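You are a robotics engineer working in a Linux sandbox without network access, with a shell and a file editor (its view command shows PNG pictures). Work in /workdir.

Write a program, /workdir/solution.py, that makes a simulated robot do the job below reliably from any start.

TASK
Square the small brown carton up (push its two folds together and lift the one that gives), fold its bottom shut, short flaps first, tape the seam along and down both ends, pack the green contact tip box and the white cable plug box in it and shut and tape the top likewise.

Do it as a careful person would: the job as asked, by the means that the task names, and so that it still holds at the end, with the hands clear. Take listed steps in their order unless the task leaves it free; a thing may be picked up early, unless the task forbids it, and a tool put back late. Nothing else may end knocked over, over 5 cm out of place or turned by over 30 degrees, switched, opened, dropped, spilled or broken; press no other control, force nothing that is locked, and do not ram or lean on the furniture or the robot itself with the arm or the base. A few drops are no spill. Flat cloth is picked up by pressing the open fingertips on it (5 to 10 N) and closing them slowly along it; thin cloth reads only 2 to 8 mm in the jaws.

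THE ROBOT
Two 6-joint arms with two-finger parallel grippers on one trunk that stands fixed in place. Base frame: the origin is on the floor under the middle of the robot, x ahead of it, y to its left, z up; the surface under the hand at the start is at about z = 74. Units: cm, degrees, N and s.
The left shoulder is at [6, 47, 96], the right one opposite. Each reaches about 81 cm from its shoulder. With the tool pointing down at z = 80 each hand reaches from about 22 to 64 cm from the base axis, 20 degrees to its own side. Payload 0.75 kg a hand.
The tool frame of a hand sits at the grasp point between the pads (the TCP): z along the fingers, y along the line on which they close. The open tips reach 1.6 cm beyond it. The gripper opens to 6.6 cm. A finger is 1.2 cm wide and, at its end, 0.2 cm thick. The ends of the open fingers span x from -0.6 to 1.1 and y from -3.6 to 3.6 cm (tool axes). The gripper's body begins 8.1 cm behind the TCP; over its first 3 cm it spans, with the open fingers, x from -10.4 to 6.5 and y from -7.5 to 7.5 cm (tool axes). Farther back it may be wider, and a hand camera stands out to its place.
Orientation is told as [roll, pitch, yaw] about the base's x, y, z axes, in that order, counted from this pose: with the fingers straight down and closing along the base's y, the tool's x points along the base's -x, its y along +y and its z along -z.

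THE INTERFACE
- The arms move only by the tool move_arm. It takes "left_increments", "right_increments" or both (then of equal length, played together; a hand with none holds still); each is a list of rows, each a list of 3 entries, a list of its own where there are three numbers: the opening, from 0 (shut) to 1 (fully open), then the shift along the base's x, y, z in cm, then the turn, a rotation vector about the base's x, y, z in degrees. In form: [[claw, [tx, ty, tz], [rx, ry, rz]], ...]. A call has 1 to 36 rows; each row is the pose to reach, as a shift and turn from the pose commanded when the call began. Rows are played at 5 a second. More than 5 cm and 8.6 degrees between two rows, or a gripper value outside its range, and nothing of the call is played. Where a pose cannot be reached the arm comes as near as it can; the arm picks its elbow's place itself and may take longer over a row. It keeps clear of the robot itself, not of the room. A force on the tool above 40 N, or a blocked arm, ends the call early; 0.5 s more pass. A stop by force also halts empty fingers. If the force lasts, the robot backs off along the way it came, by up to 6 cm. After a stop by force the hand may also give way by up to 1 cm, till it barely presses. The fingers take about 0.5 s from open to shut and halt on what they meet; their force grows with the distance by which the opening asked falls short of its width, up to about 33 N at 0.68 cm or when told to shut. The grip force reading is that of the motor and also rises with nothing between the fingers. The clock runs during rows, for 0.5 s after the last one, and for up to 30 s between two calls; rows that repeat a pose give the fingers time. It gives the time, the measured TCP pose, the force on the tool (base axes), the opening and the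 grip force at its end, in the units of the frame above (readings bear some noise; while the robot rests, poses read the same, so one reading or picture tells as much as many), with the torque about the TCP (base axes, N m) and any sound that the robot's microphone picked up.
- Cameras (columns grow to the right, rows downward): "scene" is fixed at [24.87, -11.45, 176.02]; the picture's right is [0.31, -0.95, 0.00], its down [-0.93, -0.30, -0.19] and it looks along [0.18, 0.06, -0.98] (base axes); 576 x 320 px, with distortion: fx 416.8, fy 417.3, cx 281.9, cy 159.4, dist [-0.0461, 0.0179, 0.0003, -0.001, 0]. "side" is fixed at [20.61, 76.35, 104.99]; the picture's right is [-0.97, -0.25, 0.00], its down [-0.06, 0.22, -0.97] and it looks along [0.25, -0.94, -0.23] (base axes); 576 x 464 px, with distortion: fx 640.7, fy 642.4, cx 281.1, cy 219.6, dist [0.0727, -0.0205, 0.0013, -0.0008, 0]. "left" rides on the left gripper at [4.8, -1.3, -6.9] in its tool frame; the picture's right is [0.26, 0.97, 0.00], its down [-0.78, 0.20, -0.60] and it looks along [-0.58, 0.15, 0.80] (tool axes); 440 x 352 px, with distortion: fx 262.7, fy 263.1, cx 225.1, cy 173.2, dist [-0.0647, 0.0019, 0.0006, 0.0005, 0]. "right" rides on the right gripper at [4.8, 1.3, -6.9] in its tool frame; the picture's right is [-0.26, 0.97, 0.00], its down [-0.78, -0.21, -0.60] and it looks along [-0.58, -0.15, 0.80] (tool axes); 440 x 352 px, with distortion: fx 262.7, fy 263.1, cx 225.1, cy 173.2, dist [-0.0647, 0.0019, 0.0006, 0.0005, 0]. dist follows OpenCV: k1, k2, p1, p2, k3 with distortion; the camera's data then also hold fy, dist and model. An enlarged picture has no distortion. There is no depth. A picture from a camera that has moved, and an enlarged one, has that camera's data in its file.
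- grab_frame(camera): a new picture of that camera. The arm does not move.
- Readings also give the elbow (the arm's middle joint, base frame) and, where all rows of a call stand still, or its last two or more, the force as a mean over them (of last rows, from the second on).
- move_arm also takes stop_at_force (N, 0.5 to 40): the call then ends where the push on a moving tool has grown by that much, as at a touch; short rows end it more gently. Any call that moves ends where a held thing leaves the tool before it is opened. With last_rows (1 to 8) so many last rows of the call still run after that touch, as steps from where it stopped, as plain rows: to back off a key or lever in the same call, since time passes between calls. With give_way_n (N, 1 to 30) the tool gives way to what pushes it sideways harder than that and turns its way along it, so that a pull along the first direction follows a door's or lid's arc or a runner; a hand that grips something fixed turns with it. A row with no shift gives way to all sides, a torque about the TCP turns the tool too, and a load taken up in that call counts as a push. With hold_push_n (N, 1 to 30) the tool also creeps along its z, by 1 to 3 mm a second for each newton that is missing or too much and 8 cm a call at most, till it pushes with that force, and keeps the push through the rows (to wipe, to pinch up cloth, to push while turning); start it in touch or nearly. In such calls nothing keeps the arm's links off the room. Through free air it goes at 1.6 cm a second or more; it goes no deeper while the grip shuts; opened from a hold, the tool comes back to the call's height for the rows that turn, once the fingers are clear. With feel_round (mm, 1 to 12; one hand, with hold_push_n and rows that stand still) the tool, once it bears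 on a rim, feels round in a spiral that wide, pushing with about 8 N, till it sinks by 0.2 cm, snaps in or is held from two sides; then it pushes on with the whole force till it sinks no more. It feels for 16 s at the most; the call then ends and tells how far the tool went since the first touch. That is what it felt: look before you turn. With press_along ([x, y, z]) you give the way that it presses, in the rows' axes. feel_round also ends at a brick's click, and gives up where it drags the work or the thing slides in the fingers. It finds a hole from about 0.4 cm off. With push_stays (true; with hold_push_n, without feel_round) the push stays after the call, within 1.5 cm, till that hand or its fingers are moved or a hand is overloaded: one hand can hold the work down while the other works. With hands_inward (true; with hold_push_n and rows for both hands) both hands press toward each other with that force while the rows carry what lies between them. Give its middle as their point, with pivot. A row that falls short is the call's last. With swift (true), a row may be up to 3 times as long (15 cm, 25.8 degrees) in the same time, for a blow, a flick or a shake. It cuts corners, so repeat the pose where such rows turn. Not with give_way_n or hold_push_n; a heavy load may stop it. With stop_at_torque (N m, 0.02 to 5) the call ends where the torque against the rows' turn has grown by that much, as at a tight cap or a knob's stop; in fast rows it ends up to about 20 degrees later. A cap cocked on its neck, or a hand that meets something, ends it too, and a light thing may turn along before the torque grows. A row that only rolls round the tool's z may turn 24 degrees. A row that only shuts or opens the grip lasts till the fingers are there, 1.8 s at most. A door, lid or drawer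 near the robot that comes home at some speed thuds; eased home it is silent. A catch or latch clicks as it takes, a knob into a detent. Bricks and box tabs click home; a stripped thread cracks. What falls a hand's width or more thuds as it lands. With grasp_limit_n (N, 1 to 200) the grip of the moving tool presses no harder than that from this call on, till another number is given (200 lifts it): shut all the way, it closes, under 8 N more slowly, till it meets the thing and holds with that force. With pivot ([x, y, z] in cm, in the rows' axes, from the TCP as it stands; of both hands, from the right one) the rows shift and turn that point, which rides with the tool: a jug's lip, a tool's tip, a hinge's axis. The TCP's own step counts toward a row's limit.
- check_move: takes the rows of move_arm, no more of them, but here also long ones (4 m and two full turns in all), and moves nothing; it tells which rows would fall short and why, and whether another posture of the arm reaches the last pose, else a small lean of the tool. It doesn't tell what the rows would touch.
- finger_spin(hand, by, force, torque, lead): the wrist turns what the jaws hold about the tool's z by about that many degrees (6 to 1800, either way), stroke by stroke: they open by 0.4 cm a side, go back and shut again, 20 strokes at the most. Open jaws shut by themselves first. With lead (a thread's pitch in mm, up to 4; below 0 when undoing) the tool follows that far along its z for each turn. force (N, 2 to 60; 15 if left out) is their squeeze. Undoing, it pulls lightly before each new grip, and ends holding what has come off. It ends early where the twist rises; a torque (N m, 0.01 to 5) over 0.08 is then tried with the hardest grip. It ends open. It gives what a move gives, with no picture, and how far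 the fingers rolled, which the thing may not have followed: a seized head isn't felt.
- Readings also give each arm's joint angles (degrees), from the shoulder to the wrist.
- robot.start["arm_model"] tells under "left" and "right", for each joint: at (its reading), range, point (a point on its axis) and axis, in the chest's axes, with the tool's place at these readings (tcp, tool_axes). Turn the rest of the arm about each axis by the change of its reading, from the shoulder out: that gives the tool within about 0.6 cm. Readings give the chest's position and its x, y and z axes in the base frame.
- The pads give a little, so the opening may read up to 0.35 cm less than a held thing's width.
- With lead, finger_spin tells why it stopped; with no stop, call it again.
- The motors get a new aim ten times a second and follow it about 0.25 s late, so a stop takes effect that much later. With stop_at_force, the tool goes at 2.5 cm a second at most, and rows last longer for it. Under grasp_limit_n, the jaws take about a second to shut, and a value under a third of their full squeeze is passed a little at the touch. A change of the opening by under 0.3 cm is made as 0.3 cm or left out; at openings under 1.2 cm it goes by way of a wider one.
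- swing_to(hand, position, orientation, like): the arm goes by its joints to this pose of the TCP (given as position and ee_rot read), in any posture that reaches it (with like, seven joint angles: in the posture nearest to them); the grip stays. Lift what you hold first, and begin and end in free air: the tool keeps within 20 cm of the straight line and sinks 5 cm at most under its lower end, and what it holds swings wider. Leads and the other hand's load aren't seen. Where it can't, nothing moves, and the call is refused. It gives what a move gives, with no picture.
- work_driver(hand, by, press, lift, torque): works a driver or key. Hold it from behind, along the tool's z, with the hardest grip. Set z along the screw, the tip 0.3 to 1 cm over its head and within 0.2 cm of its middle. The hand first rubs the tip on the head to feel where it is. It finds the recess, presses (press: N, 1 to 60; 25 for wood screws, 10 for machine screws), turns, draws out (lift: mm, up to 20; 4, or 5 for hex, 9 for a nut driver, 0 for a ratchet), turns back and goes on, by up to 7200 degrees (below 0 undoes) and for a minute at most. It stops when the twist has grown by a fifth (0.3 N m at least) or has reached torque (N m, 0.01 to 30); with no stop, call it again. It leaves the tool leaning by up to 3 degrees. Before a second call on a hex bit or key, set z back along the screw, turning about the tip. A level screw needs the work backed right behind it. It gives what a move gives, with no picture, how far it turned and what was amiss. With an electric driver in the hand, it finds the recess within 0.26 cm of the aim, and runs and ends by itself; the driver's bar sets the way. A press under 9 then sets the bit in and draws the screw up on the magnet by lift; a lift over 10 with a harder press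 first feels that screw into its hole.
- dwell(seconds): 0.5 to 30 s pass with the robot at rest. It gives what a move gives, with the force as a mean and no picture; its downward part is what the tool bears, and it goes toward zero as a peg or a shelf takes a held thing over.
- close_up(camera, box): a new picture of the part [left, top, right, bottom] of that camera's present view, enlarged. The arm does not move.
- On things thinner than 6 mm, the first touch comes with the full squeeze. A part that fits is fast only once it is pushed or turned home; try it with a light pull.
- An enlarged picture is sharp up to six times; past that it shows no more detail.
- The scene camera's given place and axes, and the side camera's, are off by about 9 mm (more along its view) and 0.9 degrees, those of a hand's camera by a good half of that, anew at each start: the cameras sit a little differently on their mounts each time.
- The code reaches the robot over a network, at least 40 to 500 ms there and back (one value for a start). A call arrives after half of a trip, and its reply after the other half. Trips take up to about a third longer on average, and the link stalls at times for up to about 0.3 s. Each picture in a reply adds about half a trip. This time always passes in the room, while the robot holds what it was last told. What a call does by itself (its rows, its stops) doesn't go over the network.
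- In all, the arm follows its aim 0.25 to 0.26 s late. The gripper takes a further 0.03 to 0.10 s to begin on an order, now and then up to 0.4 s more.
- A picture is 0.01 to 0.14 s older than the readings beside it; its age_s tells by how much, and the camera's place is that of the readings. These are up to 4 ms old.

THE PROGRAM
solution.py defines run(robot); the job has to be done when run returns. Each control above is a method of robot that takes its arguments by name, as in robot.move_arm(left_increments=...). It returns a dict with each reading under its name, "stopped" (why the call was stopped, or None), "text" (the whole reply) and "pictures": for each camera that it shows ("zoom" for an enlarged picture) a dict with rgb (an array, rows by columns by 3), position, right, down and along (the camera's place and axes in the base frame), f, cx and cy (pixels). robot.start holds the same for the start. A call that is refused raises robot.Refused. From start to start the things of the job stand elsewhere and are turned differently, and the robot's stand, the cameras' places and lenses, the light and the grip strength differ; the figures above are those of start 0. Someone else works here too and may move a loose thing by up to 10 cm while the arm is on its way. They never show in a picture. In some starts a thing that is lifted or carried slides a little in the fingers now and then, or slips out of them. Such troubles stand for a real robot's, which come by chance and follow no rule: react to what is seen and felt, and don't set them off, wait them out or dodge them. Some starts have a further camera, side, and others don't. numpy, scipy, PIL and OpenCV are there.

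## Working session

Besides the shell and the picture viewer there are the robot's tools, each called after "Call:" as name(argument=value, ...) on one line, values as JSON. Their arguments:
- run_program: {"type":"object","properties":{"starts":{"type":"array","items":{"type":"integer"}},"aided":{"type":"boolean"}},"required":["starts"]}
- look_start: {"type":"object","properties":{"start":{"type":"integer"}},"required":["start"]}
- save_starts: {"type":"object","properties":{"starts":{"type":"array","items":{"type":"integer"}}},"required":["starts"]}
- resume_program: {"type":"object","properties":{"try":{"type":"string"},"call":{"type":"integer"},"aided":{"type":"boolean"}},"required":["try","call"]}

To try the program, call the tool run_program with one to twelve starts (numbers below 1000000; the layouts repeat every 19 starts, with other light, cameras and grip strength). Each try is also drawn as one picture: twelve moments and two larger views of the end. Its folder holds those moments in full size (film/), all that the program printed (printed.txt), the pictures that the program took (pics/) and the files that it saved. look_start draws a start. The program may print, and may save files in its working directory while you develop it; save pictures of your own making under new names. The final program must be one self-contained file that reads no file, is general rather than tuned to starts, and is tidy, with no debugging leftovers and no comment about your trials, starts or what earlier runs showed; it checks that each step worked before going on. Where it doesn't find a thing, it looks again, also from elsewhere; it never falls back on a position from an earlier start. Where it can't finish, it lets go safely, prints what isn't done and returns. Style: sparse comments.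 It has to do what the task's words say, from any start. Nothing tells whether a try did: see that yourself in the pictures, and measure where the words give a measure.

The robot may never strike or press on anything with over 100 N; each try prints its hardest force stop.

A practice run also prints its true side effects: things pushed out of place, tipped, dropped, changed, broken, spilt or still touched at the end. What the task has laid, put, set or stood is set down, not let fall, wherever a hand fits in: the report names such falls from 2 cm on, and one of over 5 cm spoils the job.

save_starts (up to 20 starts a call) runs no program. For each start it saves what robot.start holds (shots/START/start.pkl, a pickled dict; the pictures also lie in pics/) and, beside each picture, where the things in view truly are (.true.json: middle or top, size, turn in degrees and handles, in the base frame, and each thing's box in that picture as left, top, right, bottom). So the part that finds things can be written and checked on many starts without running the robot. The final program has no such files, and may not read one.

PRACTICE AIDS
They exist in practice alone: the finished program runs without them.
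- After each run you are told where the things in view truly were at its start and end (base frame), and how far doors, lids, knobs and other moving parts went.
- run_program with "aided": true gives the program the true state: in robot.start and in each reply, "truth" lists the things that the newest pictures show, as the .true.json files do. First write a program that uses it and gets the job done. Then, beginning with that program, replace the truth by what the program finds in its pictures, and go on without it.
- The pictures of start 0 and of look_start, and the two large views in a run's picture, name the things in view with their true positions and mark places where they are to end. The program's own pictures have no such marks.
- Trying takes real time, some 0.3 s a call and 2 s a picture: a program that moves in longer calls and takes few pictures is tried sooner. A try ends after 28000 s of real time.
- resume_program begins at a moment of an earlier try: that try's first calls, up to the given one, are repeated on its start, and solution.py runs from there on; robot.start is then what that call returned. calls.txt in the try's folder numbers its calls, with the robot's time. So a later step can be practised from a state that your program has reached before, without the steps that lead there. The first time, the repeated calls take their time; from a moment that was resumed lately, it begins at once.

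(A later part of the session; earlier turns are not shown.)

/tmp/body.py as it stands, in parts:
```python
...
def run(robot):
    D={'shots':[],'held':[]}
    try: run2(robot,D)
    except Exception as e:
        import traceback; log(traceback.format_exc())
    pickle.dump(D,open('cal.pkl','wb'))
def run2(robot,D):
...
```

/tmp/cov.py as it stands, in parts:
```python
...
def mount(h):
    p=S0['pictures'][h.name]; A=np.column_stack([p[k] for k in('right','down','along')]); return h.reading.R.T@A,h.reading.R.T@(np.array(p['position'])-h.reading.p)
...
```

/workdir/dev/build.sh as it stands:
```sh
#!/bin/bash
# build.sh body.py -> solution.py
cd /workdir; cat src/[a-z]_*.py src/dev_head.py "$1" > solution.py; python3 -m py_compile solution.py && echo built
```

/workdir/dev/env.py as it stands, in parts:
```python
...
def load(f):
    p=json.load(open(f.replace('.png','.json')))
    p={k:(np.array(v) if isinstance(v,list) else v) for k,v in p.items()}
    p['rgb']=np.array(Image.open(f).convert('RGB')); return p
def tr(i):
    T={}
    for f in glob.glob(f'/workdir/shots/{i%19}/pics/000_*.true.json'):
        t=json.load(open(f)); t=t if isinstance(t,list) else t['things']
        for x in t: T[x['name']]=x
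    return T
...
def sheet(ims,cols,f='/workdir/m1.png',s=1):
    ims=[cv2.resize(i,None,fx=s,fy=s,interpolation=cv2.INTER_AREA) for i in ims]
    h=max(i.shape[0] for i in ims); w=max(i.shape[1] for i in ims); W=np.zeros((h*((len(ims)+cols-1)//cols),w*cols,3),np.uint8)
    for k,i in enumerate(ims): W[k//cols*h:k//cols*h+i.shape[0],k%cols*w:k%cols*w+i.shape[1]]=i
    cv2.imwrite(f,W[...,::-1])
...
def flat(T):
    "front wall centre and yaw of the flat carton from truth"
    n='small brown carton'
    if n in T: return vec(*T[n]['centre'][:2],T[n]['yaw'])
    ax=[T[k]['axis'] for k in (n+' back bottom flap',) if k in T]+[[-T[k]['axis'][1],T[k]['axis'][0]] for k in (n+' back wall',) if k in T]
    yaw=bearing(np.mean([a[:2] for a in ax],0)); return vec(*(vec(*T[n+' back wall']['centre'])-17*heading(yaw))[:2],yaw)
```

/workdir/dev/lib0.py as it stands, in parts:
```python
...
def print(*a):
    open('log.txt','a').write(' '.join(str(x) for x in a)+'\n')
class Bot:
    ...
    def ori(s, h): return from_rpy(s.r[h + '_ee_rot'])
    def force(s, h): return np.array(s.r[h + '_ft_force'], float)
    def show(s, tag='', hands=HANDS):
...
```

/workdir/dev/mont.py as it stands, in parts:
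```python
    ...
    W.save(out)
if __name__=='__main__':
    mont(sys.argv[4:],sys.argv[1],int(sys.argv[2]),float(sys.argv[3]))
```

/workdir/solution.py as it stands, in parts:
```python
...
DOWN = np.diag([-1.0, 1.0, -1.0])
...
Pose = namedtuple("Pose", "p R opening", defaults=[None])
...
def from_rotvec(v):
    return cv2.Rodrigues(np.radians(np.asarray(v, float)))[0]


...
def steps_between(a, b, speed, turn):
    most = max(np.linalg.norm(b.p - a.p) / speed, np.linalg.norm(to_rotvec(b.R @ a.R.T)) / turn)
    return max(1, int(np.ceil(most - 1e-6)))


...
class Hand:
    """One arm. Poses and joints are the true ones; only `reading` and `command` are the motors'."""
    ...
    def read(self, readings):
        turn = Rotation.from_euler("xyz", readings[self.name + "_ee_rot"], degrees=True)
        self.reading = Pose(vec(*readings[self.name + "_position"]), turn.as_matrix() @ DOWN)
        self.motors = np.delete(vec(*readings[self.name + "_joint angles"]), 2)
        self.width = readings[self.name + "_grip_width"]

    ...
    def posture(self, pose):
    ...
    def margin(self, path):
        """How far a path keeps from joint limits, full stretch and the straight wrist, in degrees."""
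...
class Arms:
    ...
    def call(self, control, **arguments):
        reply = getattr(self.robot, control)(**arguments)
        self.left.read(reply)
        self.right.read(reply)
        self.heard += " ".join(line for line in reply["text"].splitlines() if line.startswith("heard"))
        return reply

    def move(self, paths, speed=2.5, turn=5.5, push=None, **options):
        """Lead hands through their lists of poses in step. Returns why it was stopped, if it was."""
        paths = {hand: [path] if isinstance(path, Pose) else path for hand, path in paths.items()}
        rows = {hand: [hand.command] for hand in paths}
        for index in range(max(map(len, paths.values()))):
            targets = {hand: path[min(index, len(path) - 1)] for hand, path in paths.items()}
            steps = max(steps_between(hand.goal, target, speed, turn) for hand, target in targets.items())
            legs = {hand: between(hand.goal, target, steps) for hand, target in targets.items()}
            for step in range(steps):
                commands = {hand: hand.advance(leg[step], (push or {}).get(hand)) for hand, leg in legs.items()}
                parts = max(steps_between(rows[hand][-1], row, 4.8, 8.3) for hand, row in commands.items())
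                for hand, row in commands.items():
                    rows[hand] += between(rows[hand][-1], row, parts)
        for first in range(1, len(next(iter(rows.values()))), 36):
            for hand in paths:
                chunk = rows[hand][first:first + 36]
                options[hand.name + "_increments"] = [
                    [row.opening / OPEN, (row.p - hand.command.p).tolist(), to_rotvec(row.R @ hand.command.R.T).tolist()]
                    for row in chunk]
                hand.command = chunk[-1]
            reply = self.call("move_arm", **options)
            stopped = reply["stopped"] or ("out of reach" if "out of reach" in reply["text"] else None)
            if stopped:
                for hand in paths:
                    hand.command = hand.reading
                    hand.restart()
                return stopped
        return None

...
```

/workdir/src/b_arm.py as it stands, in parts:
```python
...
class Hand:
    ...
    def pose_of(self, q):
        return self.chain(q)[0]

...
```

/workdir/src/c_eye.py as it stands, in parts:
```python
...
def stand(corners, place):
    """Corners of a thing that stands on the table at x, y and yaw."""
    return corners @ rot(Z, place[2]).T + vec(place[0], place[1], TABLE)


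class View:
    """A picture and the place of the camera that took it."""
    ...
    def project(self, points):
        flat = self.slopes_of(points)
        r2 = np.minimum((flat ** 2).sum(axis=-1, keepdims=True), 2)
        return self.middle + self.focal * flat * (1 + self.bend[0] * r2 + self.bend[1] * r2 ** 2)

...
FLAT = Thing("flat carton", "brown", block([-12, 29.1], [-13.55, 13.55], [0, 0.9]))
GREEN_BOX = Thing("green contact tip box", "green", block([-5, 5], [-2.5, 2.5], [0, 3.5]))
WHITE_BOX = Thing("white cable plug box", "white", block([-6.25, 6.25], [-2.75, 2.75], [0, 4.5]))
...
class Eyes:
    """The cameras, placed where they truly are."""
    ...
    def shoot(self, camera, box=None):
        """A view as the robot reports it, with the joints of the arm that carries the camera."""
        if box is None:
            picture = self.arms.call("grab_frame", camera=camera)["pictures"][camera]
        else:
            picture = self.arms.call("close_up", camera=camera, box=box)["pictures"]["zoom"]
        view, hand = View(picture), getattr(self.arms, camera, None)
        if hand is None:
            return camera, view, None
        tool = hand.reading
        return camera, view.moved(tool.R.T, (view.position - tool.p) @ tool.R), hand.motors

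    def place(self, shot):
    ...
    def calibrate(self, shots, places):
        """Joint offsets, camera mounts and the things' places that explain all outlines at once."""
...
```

View /workdir/m1.png

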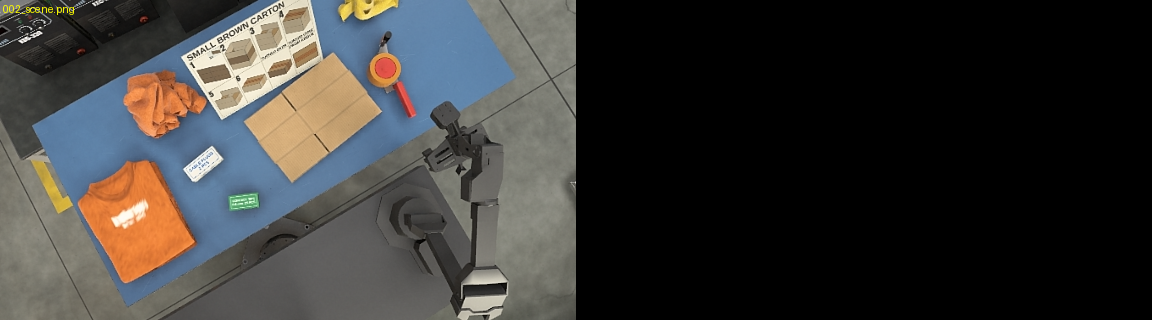

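```bash
cd /workdir; python3 - <<'E'
s=open('/workdir/src/c_eye.py').read()
s=s.replace('self.arms.call("grab_frame", camera=camera)','self.arms.robot.grab_frame(camera=camera)').replace('self.arms.call("close_up", camera=camera, box=box)','self.arms.robot.close_up(camera=camera, box=box)')
open('/workdir/src/c_eye.py','w').write(s)
E
cat > dev/mock.py <<'E'
"""mock.py start : dry run of solution.py on ideal arms with a flat-shaded static world"""
import sys,os,pickle,json,glob
os.makedirs('/tmp/mock',exist_ok=True); os.chdir('/tmp/mock'); open('log.txt','w')
exec(open('/workdir/dev/env.py').read())
class Mock:
    class Refused(Exception): pass
    def __init__(s,st):
        s.start=pickle.load(open(f'/workdir/shots/{st}/start.pkl','rb')); s.T=tr(st); s.n=0
        s.h={n:Hand(n,s.start) for n in('left','right')}; s.p={n:h.reading for n,h in s.h.items()}; s.w={n:6.6 for n in s.h}
        s.start['truth']=list(s.T.values()); s.rows=0; s.trace=[]
        s.mount={n:(s.p[n].R.T@View(s.start['pictures'][n]).axes,(View(s.start['pictures'][n]).position-s.p[n].p)@s.p[n].R) for n in s.h}
        s.world=[(stand(FLAT.corners,flat(s.T)),(205,170,125))]+[(stand(t.corners,[*s.T[t.name]['centre'][:2],s.T[t.name]['yaw']]),c) for t,c in((GREEN_BOX,(60,160,90)),(WHITE_BOX,(235,235,235)))]
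    def reply(s):
        r={'stopped':None,'text':'','pictures':{}}
        for n,h in s.h.items():
            r[n+'_position']=s.p[n].p; r[n+'_ee_rot']=Rotation.from_matrix(s.p[n].R@DOWN.T).as_euler('xyz',degrees=True)
            r[n+'_joint angles']=np.insert(h.posture(s.p[n]),2,0); r[n+'_grip_width']=s.w[n]; r[n+'_ft_force']=np.zeros(3); r[n+'_moment']=np.zeros(3); r[n+'_finger_force']=0
        return r
    def move_arm(s,**k):
        for n,h in s.h.items():
            rows=k.get(n+'_increments')
            if not rows: continue
            assert 1<=len(rows)<=36; last=p0=s.p[n]; s.rows+=len(rows)
            for c,t,r in rows:
                P=Pose(p0.p+t,from_rotvec(r)@p0.R); assert steps_between(last,P,5,8.6)==1 and 0<=c<=1.0001; q=h.posture(P)
                if q is None or h.margin([last,P])<0: open('log.txt','a').write(f'MOCK {n} bad pose {P.p} q {q}\n')
                last=P
            s.p[n]=last; s.w[n]=c*6.6
        return s.reply()
    def dwell(s,**k): return s.reply()
    def pic(s,cam,box=None):
        p=dict(s.start['pictures'][cam])
        if cam in s.h:
            A=s.p[cam].R@s.mount[cam][0]; p.update(right=A[:,0],down=A[:,1],along=A[:,2],position=s.p[cam].p+s.p[cam].R@s.mount[cam][1])
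        if box is not None:
            k=min(576/(box[2]-box[0]),320/(box[3]-box[1])); p.update(f=p['f']*k,fy=None,dist=None,cx=288+(p['cx']-(box[0]+box[2])/2)*k,cy=160+(p['cy']-(box[1]+box[3])/2)*k)
        v=View(p); im=np.zeros_like(p['rgb']); im[:]=(85,120,165)
        for sol,c in s.world: cv2.fillConvexPoly(im,cv2.convexHull((v.project(sol)*16).astype(np.int32)),c,cv2.LINE_8,4)
        p['rgb']=im; return p
    def grab_frame(s,camera): return {'pictures':{camera:s.pic(camera)},'text':'','truth':list(s.T.values())}
    def close_up(s,camera,box): return {'pictures':{'zoom':s.pic(camera,box)},'text':'','truth':list(s.T.values())}
if __name__=='__main__':
    for st in sys.argv[1:]:
        G={'MOCK':True,'__name__':'solution'}; exec(open('/workdir/solution.py').read(),G); m=Mock(int(st)); G['run'](m); open('log.txt','a').write(f'== {st} rows {m.rows}\n')
    print(open('log.txt').read())
E
sed -i "s/    pickle.dump(D,open('cal.pkl','wb'))/    pickle.dump(D,open('cal.pkl','wb'))/" /tmp/body.py; dev/build.sh /tmp/body.py; time python3 dev/mock.py 13 | cut -c1-200
```

```text
built
[array([ 49.56, -30.16, -81.97]), array([  37.14,   -3.03, -112.38]), array([ 55.  ,   2.62, -80.84])]
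 l [29.02 -0.94 92.26] e [-0.04 -0.7   0.79] er [-1.6 -0.7 -0.6] w 6.60
 l [36.54 -8.16 98.27] e [0.26 0.05 1.03] er [-0.9 -0.2  0.2] w 6.60
 l [38.6   9.88 93.59] e [ 0.14 -0.01  1.58] er [-2.1 -0.9  0.5] w 6.60
 l [46.87  3.73 91.75] e [ 0.32 -0.14  0.98] er [-0.9 -0.5 -0.1] w 6.60
 l [50.73 12.02 93.6 ] e [-0.01  0.09  2.12] er [-1.3 -1.3 -0.2] w 6.60
 l [48.7  10.84 94.98] e [0.28 0.21 1.89] er [-1.3 -1.3  1.1] w 6.60
 r [ 42.15 -27.76  96.07] e [0.22 0.25 0.57] er [ 0.  -1.1 -0.1] w 6.60
 r [ 33.81 -41.36  93.39] e [ 0.04 -0.04  0.52] er [ 0.9 -1.2  0.1] w 6.60
 r [ 52.38 -45.48  92.9 ] e [ 0.35 -0.07  0.6 ] er [ 0.4 -0.7  0. ] w 6.60
 r [ 44.96 -53.2   94.24] e [-0.19  0.08  0.13] er [ 0.8  0.6 -0.5] w 6.60
 r [ 38.42 -46.05  95.78] e [ 0.02 -0.11  0.68] er [-0.1 -1.1 -1. ] w 6.60
 r [ 45.92 -44.37  92.37] e [ 0.63 -0.01  0.48] er [-0.3 -1.  -0.1] w 6.60
fit 2.99 0.43 0.97 1052
[[-0.04 -0.02  0.05 -0.01  0.01  0.24]
 [-0.36 -0.61  0.38 -0.02 -0.22 -0.44]
 [-0.1  -0.08  0.    0.32 -0.12 -0.57]
 [ 0.25  0.28 -0.02  0.21  0.12 -0.53]
 [-0.03 -0.    0.28 -0.18 -0.    2.16]]
[[  49.67  -30.45  -81.77]
 [  36.92   -2.92 -112.61]
 [  55.12    2.81  -80.83]]
{'c': ([49.5, -30.1, 74.2], -82.0), 'backW': ([51.9, -46.9, 75.2], None), 'green contact tip box': ([37.1, -3.1, 75.7], -113.0), 'white cable plug box': ([55.0, 2.5, 76.2], -81.0)}
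 l [36.9  -3.14 76.62] e [-0.02 -0.22  0.32] er [-0.3 -0.6 -0.7] w 6.60
 l [36.9  -3.14 76.62] e [-0.02 -0.22  0.32] er [-0.3 -0.6 -0.7] w 0.00
   box in tool [0.11 0.16 0.92]
== 13 rows 473

real	0m3.971s
user	0m5.660s
sys	0m0.338s
```

Call:
run_program(starts=[0,11,13], aided=true)

```text
start 0: the program ran to its end; ended at 193 s after 78 calls; force stops 0; side effects: sp tips is still touched; picture: runs/042_start0/film.png
truly, at the start (base frame, cm): small brown carton middle [46.1, -7.1, 74.2], turned -90.0 degrees; green contact tip box middle [40.8, 17.8, 75.7], turned 77.0 degrees; small brown carton inside top [41.7, -7.1, 82.8], turned -90.0 degrees; white cable plug box middle [56.5, 21.0, 76.2], turned -20.0 degrees; small brown carton left bottom flap middle [37.1, -3.7, 74.9], turned to 0.0 degrees (shut 90.0, open 0.0); small brown carton left wall middle [46.1, -3.6, 74.9], turned to 2.0 degrees (shut 90.0, open 0.0); small brown carton front bottom flap middle [36.8, -7.2, 74.2], turned to 0.0 degrees (shut 90.0, open 0.0); small brown carton back bottom flap middle [36.9, -24.2, 75.2], turned to 0.0 degrees (shut 90.0, open 0.0); small brown carton left top flap middle [55.1, -3.5, 74.9], turned to 0.0 degrees (shut 90.0, open 0.0); folded orange t-shirt middle [51.0, 46.6, 76.9], turned -89.0 degrees; folded orange t-shirt middle [51.6, 45.8, 74.9], turned -91.0 degrees; small brown carton back wall middle [46.3, -24.1, 75.2], turned to 178.0 degrees (shut 90.0, open 0.0); small brown carton front top flap middle [55.5, -7.1, 74.2], turned to 0.0 degrees (shut 90.0, open 0.0)
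truly, at the end (base frame, cm): small brown carton middle [46.1, -7.1, 74.2], turned -90.0 degrees; green contact tip box middle [36.0, 15.6, 92.4], turned -103.0 degrees; small brown carton inside top [41.7, -7.1, 82.8], turned -90.0 degrees; white cable plug box middle [56.5, 21.0, 76.2], turned -20.0 degrees; small brown carton left bottom flap middle [37.1, -3.7, 74.9], turned to 0.0 degrees (shut 90.0, open 0.0); small brown carton left wall middle [46.1, -3.6, 74.9], turned to 2.0 degrees (shut 90.0, open 0.0); small brown carton front bottom flap middle [36.8, -7.2, 74.2], turned to 0.0 degrees (shut 90.0, open 0.0); small brown carton left top flap middle [55.1, -3.5, 74.9], turned to 0.0 degrees (shut 90.0, open 0.0); small brown carton front top flap middle [55.5, -7.1, 74.2], turned to 0.0 degrees (shut 90.0, open 0.0); folded orange t-shirt middle [51.0, 46.6, 76.9], turned -89.0 degrees; folded orange t-shirt middle [51.6, 45.8, 74.9], turned -91.0 degrees; red tape gun middle [46.1, -54.4, 76.9], turned 8.0 degrees; small brown carton back bottom flap middle [36.9, -24.2, 75.2], turned to 0.0 degrees (shut 90.0, open 0.0)
truly, parts that move: small brown carton left bottom flap turns from 90 (shut) to 0 (open) degrees: 0 at the start, 0 to 0 on the way, 0 at the end; small brown carton left wall turns from 90 (shut) to 0 (open) degrees: 2 at the start, 2 to 2 on the way, 2 at the end; small brown carton front bottom flap turns from 90 (shut) to 0 (open) degrees: 0 at the start, 0 to 0 on the way, 0 at the end; small brown carton back bottom flap turns from 90 (shut) to 0 (open) degrees: 0 at the start, 0 to 0 on the way, 0 at the end; small brown carton left top flap turns from 90 (shut) to 0 (open) degrees: 0 at the start, 0 to 0 on the way, 0 at the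 end; small brown carton back wall turns from 90 (shut) to 0 (open) degrees: 178 at the start, 178 to 178 on the way, 178 at the end; small brown carton front top flap turns from 90 (shut) to 0 (open) degrees: 0 at the start, 0 to 0 on the way, 0 at the end; small brown carton back top flap turns from 90 (shut) to 0 (open) degrees: 0 at the start, 0 to 0 on the way, 0 at the end

start 11: the program ran to its end; ended at 190 s after 78 calls; force stops 0; side effects: sp tips is still touched; picture: runs/042_start11/film.png
truly, at the start (base frame, cm): small brown carton middle [36.2, -7.4, 74.2], turned -84.0 degrees; green contact tip box middle [37.4, 21.5, 75.7], turned 102.0 degrees; small brown carton inside top [31.7, -7.8, 82.8], turned -84.0 degrees; white cable plug box middle [49.2, 14.2, 76.2], turned -141.0 degrees; small brown carton back wall middle [37.9, -24.3, 75.2], turned to 178.0 degrees (shut 90.0, open 0.0); small brown carton back top flap middle [47.2, -23.4, 75.2], turned to 0.0 degrees (shut 90.0, open 0.0); small brown carton right wall middle [38.2, -27.8, 74.5], turned to 2.0 degrees (shut 90.0, open 0.0); small brown carton left wall middle [35.8, -3.9, 74.9], turned to 2.0 degrees (shut 90.0, open 0.0); small brown carton back bottom flap middle [28.5, -25.2, 75.2], turned to 0.0 degrees (shut 90.0, open 0.0); small brown carton front top flap middle [45.5, -6.5, 74.2], turned to 0.0 degrees (shut 90.0, open 0.0); small brown carton right top flap middle [47.2, -26.9, 74.5], turned to -0.0 degrees (shut 90.0, open 0.0); small brown carton left top flap middle [44.8, -3.0, 74.9], turned to 0.0 degrees (shut 90.0, open 0.0); small brown carton front bottom flap middle [26.8, -8.3, 74.2], turned to 0.0 degrees (shut 90.0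, open 0.0); small brown carton right bottom flap middle [29.3, -28.7, 74.5], turned to -0.0 degrees (shut 90.0, open 0.0); small brown carton left bottom flap middle [26.9, -4.8, 74.9], turned to 0.0 degrees (shut 90.0, open 0.0); carton leaflet middle [71.0, -21.0, 87.3], turned -90.0 degrees
truly, at the end (base frame, cm): small brown carton middle [36.2, -7.4, 74.2], turned -84.0 degrees; green contact tip box middle [36.8, 15.5, 92.3], turned -102.0 degrees; small brown carton inside top [31.7, -7.8, 82.8], turned -84.0 degrees; white cable plug box middle [49.2, 14.2, 76.2], turned -141.0 degrees; small brown carton left wall middle [35.8, -3.9, 74.9], turned to 2.0 degrees (shut 90.0, open 0.0); small brown carton left top flap middle [44.8, -3.0, 74.9], turned to 0.0 degrees (shut 90.0, open 0.0); small brown carton left bottom flap middle [26.9, -4.8, 74.9], turned to 0.0 degrees (shut 90.0, open 0.0); small brown carton front top flap middle [45.5, -6.5, 74.2], turned to 0.0 degrees (shut 90.0, open 0.0); small brown carton front bottom flap middle [26.8, -8.3, 74.2], turned to 0.0 degrees (shut 90.0, open 0.0); folded orange t-shirt middle [46.0, 46.6, 76.9], turned -89.0 degrees; folded orange t-shirt middle [46.6, 45.8, 74.9], turned -91.0 degrees; red tape gun middle [45.1, -54.5, 76.9], turned 0.0 degrees; orange t-shirt middle [75.7, 20.8, 78.4], its own corners (two of the hem, then the upper outer ends) [[66.3, 20.0, 74.3], [76.7, 22.7, 74.2], [67.6, 7.9, 75.2], [68.8, 26.7, 74.1]], the middle of its top edge [86.7, 17.6, 74.4], 12% lying open; small brown carton back wall middle [37.9, -24.3, 75.2], turned to 178.0 degrees (shut 90.0, open 0.0); small brown carton back top flap middle [47.2, -23.4, 75.2], turned to 0.0 degrees (shut 90.0, open 0.0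)
truly, parts that move: small brown carton back wall turns from 90 (shut) to 0 (open) degrees: 178 at the start, 178 to 178 on the way, 178 at the end; small brown carton back top flap turns from 90 (shut) to 0 (open) degrees: 0 at the start, 0 to 0 on the way, 0 at the end; small brown carton right wall turns from 90 (shut) to 0 (open) degrees: 2 at the start, 2 to 2 on the way, 2 at the end; small brown carton left wall turns from 90 (shut) to 0 (open) degrees: 2 at the start, 2 to 2 on the way, 2 at the end; small brown carton back bottom flap turns from 90 (shut) to 0 (open) degrees: 0 at the start, 0 to 0 on the way, 0 at the end; small brown carton front top flap turns from 90 (shut) to 0 (open) degrees: 0 at the start, 0 to 0 on the way, 0 at the end; small brown carton right top flap turns from 90 (shut) to 0 (open) degrees: -0 at the start, -0 to -0 on the way, -0 at the end; small brown carton left top flap turns from 90 (shut) to 0 (open) degrees: 0 at the start, 0 to 0 on the way, 0 at the end

start 13: the program ran to its end; ended at 4 s after 2 calls; force stops 0; side effects: none; picture: runs/042_start13/film.png
truly, at the start (base frame, cm): small brown carton middle [49.5, -30.1, 74.2], turned -82.0 degrees; green contact tip box middle [37.1, -3.1, 75.7], turned -113.0 degrees; small brown carton inside top [45.1, -30.7, 82.8], turned -82.0 degrees; white cable plug box middle [55.0, 2.5, 76.2], turned -81.0 degrees; small brown carton back bottom flap middle [42.6, -48.2, 75.2], turned to 0.0 degrees (shut 90.0, open 0.0); small brown carton right bottom flap middle [43.5, -51.6, 74.5], turned to -0.0 degrees (shut 90.0, open 0.0); small brown carton front bottom flap middle [40.2, -31.4, 74.2], turned to 0.0 degrees (shut 90.0, open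 0.0); small brown carton back wall middle [51.9, -46.9, 75.2], turned to 178.0 degrees (shut 90.0, open 0.0); small brown carton left bottom flap middle [40.1, -27.9, 74.9], turned to 0.0 degrees (shut 90.0, open 0.0); small brown carton left wall middle [49.0, -26.6, 74.9], turned to 2.0 degrees (shut 90.0, open 0.0); folded orange t-shirt middle [51.0, 31.6, 76.9], turned -89.0 degrees; small brown carton back top flap middle [61.2, -45.6, 75.2], turned to 0.0 degrees (shut 90.0, open 0.0); folded orange t-shirt middle [51.6, 30.8, 74.9], turned -91.0 degrees; small brown carton front top flap middle [58.8, -28.7, 74.2], turned to 0.0 degrees (shut 90.0, open 0.0); small brown carton left top flap middle [57.9, -25.3, 74.9], turned to 0.0 degrees (shut 90.0, open 0.0); red tape gun middle [48.5, -68.5, 76.9], turned -7.0 degrees
truly, at the end (base frame, cm): small brown carton middle [49.5, -30.1, 74.2], turned -82.0 degrees; green contact tip box middle [37.1, -3.1, 75.7], turned -113.0 degrees; small brown carton inside top [45.1, -30.7, 82.8], turned -82.0 degrees; white cable plug box middle [55.0, 2.5, 76.2], turned -81.0 degrees; small brown carton back bottom flap middle [42.6, -48.2, 75.2], turned to 0.0 degrees (shut 90.0, open 0.0); small brown carton right bottom flap middle [43.5, -51.6, 74.5], turned to -0.0 degrees (shut 90.0, open 0.0)
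truly, parts that move: small brown carton back bottom flap turns from 90 (shut) to 0 (open) degrees: 0 at the start, 0 to 0 on the way, 0 at the end; small brown carton right bottom flap turns from 90 (shut) to 0 (open) degrees: -0 at the start, -0 to -0 on the way, -0 at the end; small brown carton front bottom flap turns from 90 (shut) to 0 (open) degrees: 0 at the start, 0 to 0 on the way, 0 at the end; small brown carton back wall turns from 90 (shut) to 0 (open) degrees: 178 at the start, 178 to 178 on the way, 178 at the end; small brown carton left bottom flap turns from 90 (shut) to 0 (open) degrees: 0 at the start, 0 to 0 on the way, 0 at the end; small brown carton left wall turns from 90 (shut) to 0 (open) degrees: 2 at the start, 2 to 2 on the way, 2 at the end; small brown carton back top flap turns from 90 (shut) to 0 (open) degrees: 0 at the start, 0 to 0 on the way, 0 at the end; small brown carton front top flap turns from 90 (shut) to 0 (open) degrees: 0 at the start, 0 to 0 on the way, 0 at the end
```

```bash
cd /workdir; for s in 0 11 13; do grep -v "^ [lr] " runs/042_start$s/log.txt | cut -c1-250; done; grep "^ [lr] " runs/042_start0/log.txt | head -16
```

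```text
[array([ 46.75,  -8.19, -89.6 ]), array([  41.15,   16.84, -104.04]), array([ 56.87,  20.05, -20.22])]
fit 3.23 0.79 0.85 1141
[[-1.41  0.12 -0.05  2.96 -1.2   0.25]
 [-1.36  0.22 -0.79  1.09  1.52  0.54]
 [-0.06 -0.39  0.    0.71 -0.25 -1.44]
 [ 0.16  0.38  0.02 -0.62 -0.06  0.54]
 [ 3.32  0.17  0.71  0.04 -5.99  1.81]]
[[  46.65   -7.82  -89.35]
 [  41.02   18.07 -102.83]
 [  57.24   21.69  -19.3 ]]
{'c': ([46.1, -7.1, 74.2], -90.0), 'green contact tip box': ([40.8, 17.8, 75.7], 77.0), 'white cable plug box': ([56.5, 21.0, 76.2], -20.0)}
   box in tool [-0.41 -0.59  1.18]
   box in tool [-0.59  0.05  0.81]
   box in tool [-0.02  0.92  1.04]
   box in tool [-0.44  0.42  0.72]
   box in tool [-0.26 -0.61  1.33]
   box in tool [0.33 0.7  1.47]
   box in tool [ 0.32 -0.5   0.88]
   box in tool [0.19 0.57 0.84]
   box in tool [-0.21 -0.43  0.63]
   box in tool [ 0.49 -0.13  0.73]
   box in tool [0.59 0.05 0.96]
   box in tool [0.32 0.51 0.96]
   box in tool [0.04 0.61 0.97]
[array([ 33.44,  -7.99, -84.29]), array([ 34.84,  20.87, -77.74]), array([  46.48,   13.36, -141.34])]
fit 3.03 0.59 0.86 900
[[-0.42  0.51  0.22 -1.27  0.77  1.73]
 [ 1.58  0.16 -0.73 -2.83  0.98 -0.38]
 [ 0.06 -0.25 -0.05  0.38  0.21 -1.32]
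 [-0.17 -1.04  0.01  0.56 -0.31  0.43]
 [ 0.53 -0.1   0.26  1.21 -0.28  2.98]]
[[  35.92   -7.11  -83.84]
 [  37.34   22.64  -77.63]
 [  49.39   15.16 -140.3 ]]
{'c': ([36.2, -7.4, 74.2], -84.0), 'green contact tip box': ([37.4, 21.5, 75.7], 102.0), 'white cable plug box': ([49.2, 14.2, 76.2], -141.0)}
   box in tool [-1.12  0.12  1.22]
   box in tool [-0.27  0.72  1.1 ]
   box in tool [0.31 0.47 1.43]
   box in tool [0.01 0.59 1.44]
   box in tool [-1.05  0.18  1.73]
   box in tool [ 0.51 -0.07  1.6 ]
   box in tool [-0.78 -0.47  1.25]
   box in tool [ 0.18 -0.25  1.14]
   box in tool [-0.94  0.23  1.24]
   box in tool [-0.59 -0.46  1.11]
   box in tool [-0.34 -0.52  1.06]
   box in tool [ 0.22 -0.42  1.14]
   box in tool [ 0.09 -0.15  1.14]
[None, array([  37.25,   -2.  , -114.78]), array([ 55.15,   3.44, -81.47])]
Traceback (most recent call last):
  File "solution.py", line 530, in run
    try: run2(robot,D)
         ~~~~^^^^^^^^^
  File "solution.py", line 540, in run2
    shots=[keep(E.shoot('scene',E.frame(whole,stand(t.corners,p),4))) for t,p in places.items()]
                                              ~~~~~^^^^^^^^^^^^^
  File "solution.py", line 278, in stand
    return corners @ rot(Z, place[2]).T + vec(place[0], place[1], TABLE)
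                            ~~~~~^^^
TypeError: 'NoneType' object is not subscriptable

 l [29.79 14.63 92.28] e [ 0.11 -0.41  0.8 ] er [-1.   1.  -0.4] w 6.61
 l [38.74  8.94 97.96] e [ 0.08 -0.15  0.73] er [0.4 0.8 0.7] w 6.61
 l [36.27 27.09 92.85] e [-0.03 -0.08  0.85] er [-1.1  0.9 -0.2] w 6.61
 l [45.74 23.29 91.52] e [ 0.12 -0.03  0.74] er [-0.7  1.  -0.3] w 6.61
 l [47.77 32.06 92.32] e [ 0.07 -0.11  0.85] er [-1.3  0.6 -0.5] w 6.61
 l [45.88 30.48 93.78] e [0.1  0.14 0.7 ] er [0.8 0.9 0.8] w 6.61
 r [ 34.02 -11.04  96.44] e [-0.24  0.    0.94] er [ 0.6  0.4 -0.3] w 6.61
 r [ 32.77 -26.71  93.5 ] e [ 0.03 -0.13  0.64] er [-0.1  1.3 -0.2] w 6.61
 r [ 50.94 -22.44  93.21] e [-0.02 -0.16  0.91] er [-0.1  1.   0. ] w 6.61
 r [ 48.06 -32.46  94.46] e [-0.15 -0.11  0.35] er [ 0.6  0.8 -0.7] w 6.61
 r [ 38.82 -28.81  95.68] e [-0.11 -0.1   0.59] er [-0.4  0.  -0.9] w 6.61
 r [ 44.47 -24.29  92.71] e [ 0.04 -0.01  0.82] er [-1.4  0.2 -0.1] w 6.61
 l [40.98 18.11 76.91] e [-0.04  0.04  0.61] er [-0.3  1.  -0.9] w 6.61
 l [40.99 18.17 76.87] e [-0.03  0.1   0.57] er [-0.3  1.  -0.9] w 4.96
 l [42.28 20.04 94.29] e [ 0.04 -0.12  0.84] er [ 0.7  0.6 -0.2] w 4.96
 l [ 42.59  -2.92 101.24] e [-0.17 -0.12  1.35] er [ 0.3 -0.6  0.2] w 4.96
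```

```bash
cd /workdir; cat > dev/cal.py <<'E'
exec(open('/workdir/dev/env.py').read())
class FA: pass
def loadcal(f,st):
    D=pickle.load(open(f,'rb')); S=pickle.load(open(f'/workdir/shots/{st%19}/start.pkl','rb'))
    A=FA(); A.left,A.right=Hand('left',S),Hand('right',S); E=Eyes(A); shots=[]
    for c,d,m in D['shots']:
        v=View.__new__(View); v.__dict__.update(d); shots.append((c,v,m))
    return D,A,E,shots
def overlay(E,shots,sol,seen=None,k=2):
    ims=[]
    for i,s in enumerate(shots):
        v=E.place(s); im=cv2.resize(v.rgb,None,fx=k,fy=k,interpolation=cv2.INTER_CUBIC)
        for c in sol: cv2.polylines(im,[cv2.convexHull((((v.project(c)+.5)*k-.5)*16).astype(np.int32))],True,(255,255,0),1,cv2.LINE_AA,4)
        if seen:
            for r in seen[i]:
                if len(r):
                    for u in v.project(v.position+50*np.c_[r,np.ones(len(r))]@v.axes.T): cv2.circle(im,tuple((((u+.5)*k-.5)*16).astype(int)),24,(255,0,0),-1,cv2.LINE_AA,4)
        ims.append(im)
    return ims
def heldfit(D,A,name='left'):
    L=[o for o in D['held'] if o[0]==name]; h=getattr(A,name)
    def res(x): return np.array([h.pose_of(m+np.r_[x[3:],0]).p+h.pose_of(m+np.r_[x[3:],0]).R@x[:3]-t['centre'] for _,m,t in L])
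    f=least_squares(lambda x:res(x).ravel(),np.zeros(8)); return f.x,res(f.x).std(0)
E
cat > /tmp/a.py <<'E'
exec(open('/workdir/dev/cal.py').read())
for st in (11,0):
    D,A,E,shots=loadcal(f'runs/042_start{st}/cal.pkl',st); print(heldfit(D,A))
places=dict(zip((FLAT,GREEN_BOX,WHITE_BOX),D['places']))
m,x,seen=E.calibrate(shots[1:-1],places)
sol=[stand(t.corners,p) for t,p in zip(places,x[30:].reshape(3,3))]
ims=overlay(E,shots[1:-1],sol,seen)
sheet([ims[i] for i in (0,1,3,5,9,12)],2,s=.75)
E
python3 /tmp/a.py
```

```text
(array([-0.46,  0.05,  1.74,  0.08,  0.06, -0.14, -1.05,  0.44]), array([0.04, 0.05, 0.08]))
(array([-0.1 ,  0.03,  0.98, -0.64, -0.16,  0.41,  2.7 , -0.72]), array([0.06, 0.07, 0.1 ]))
```

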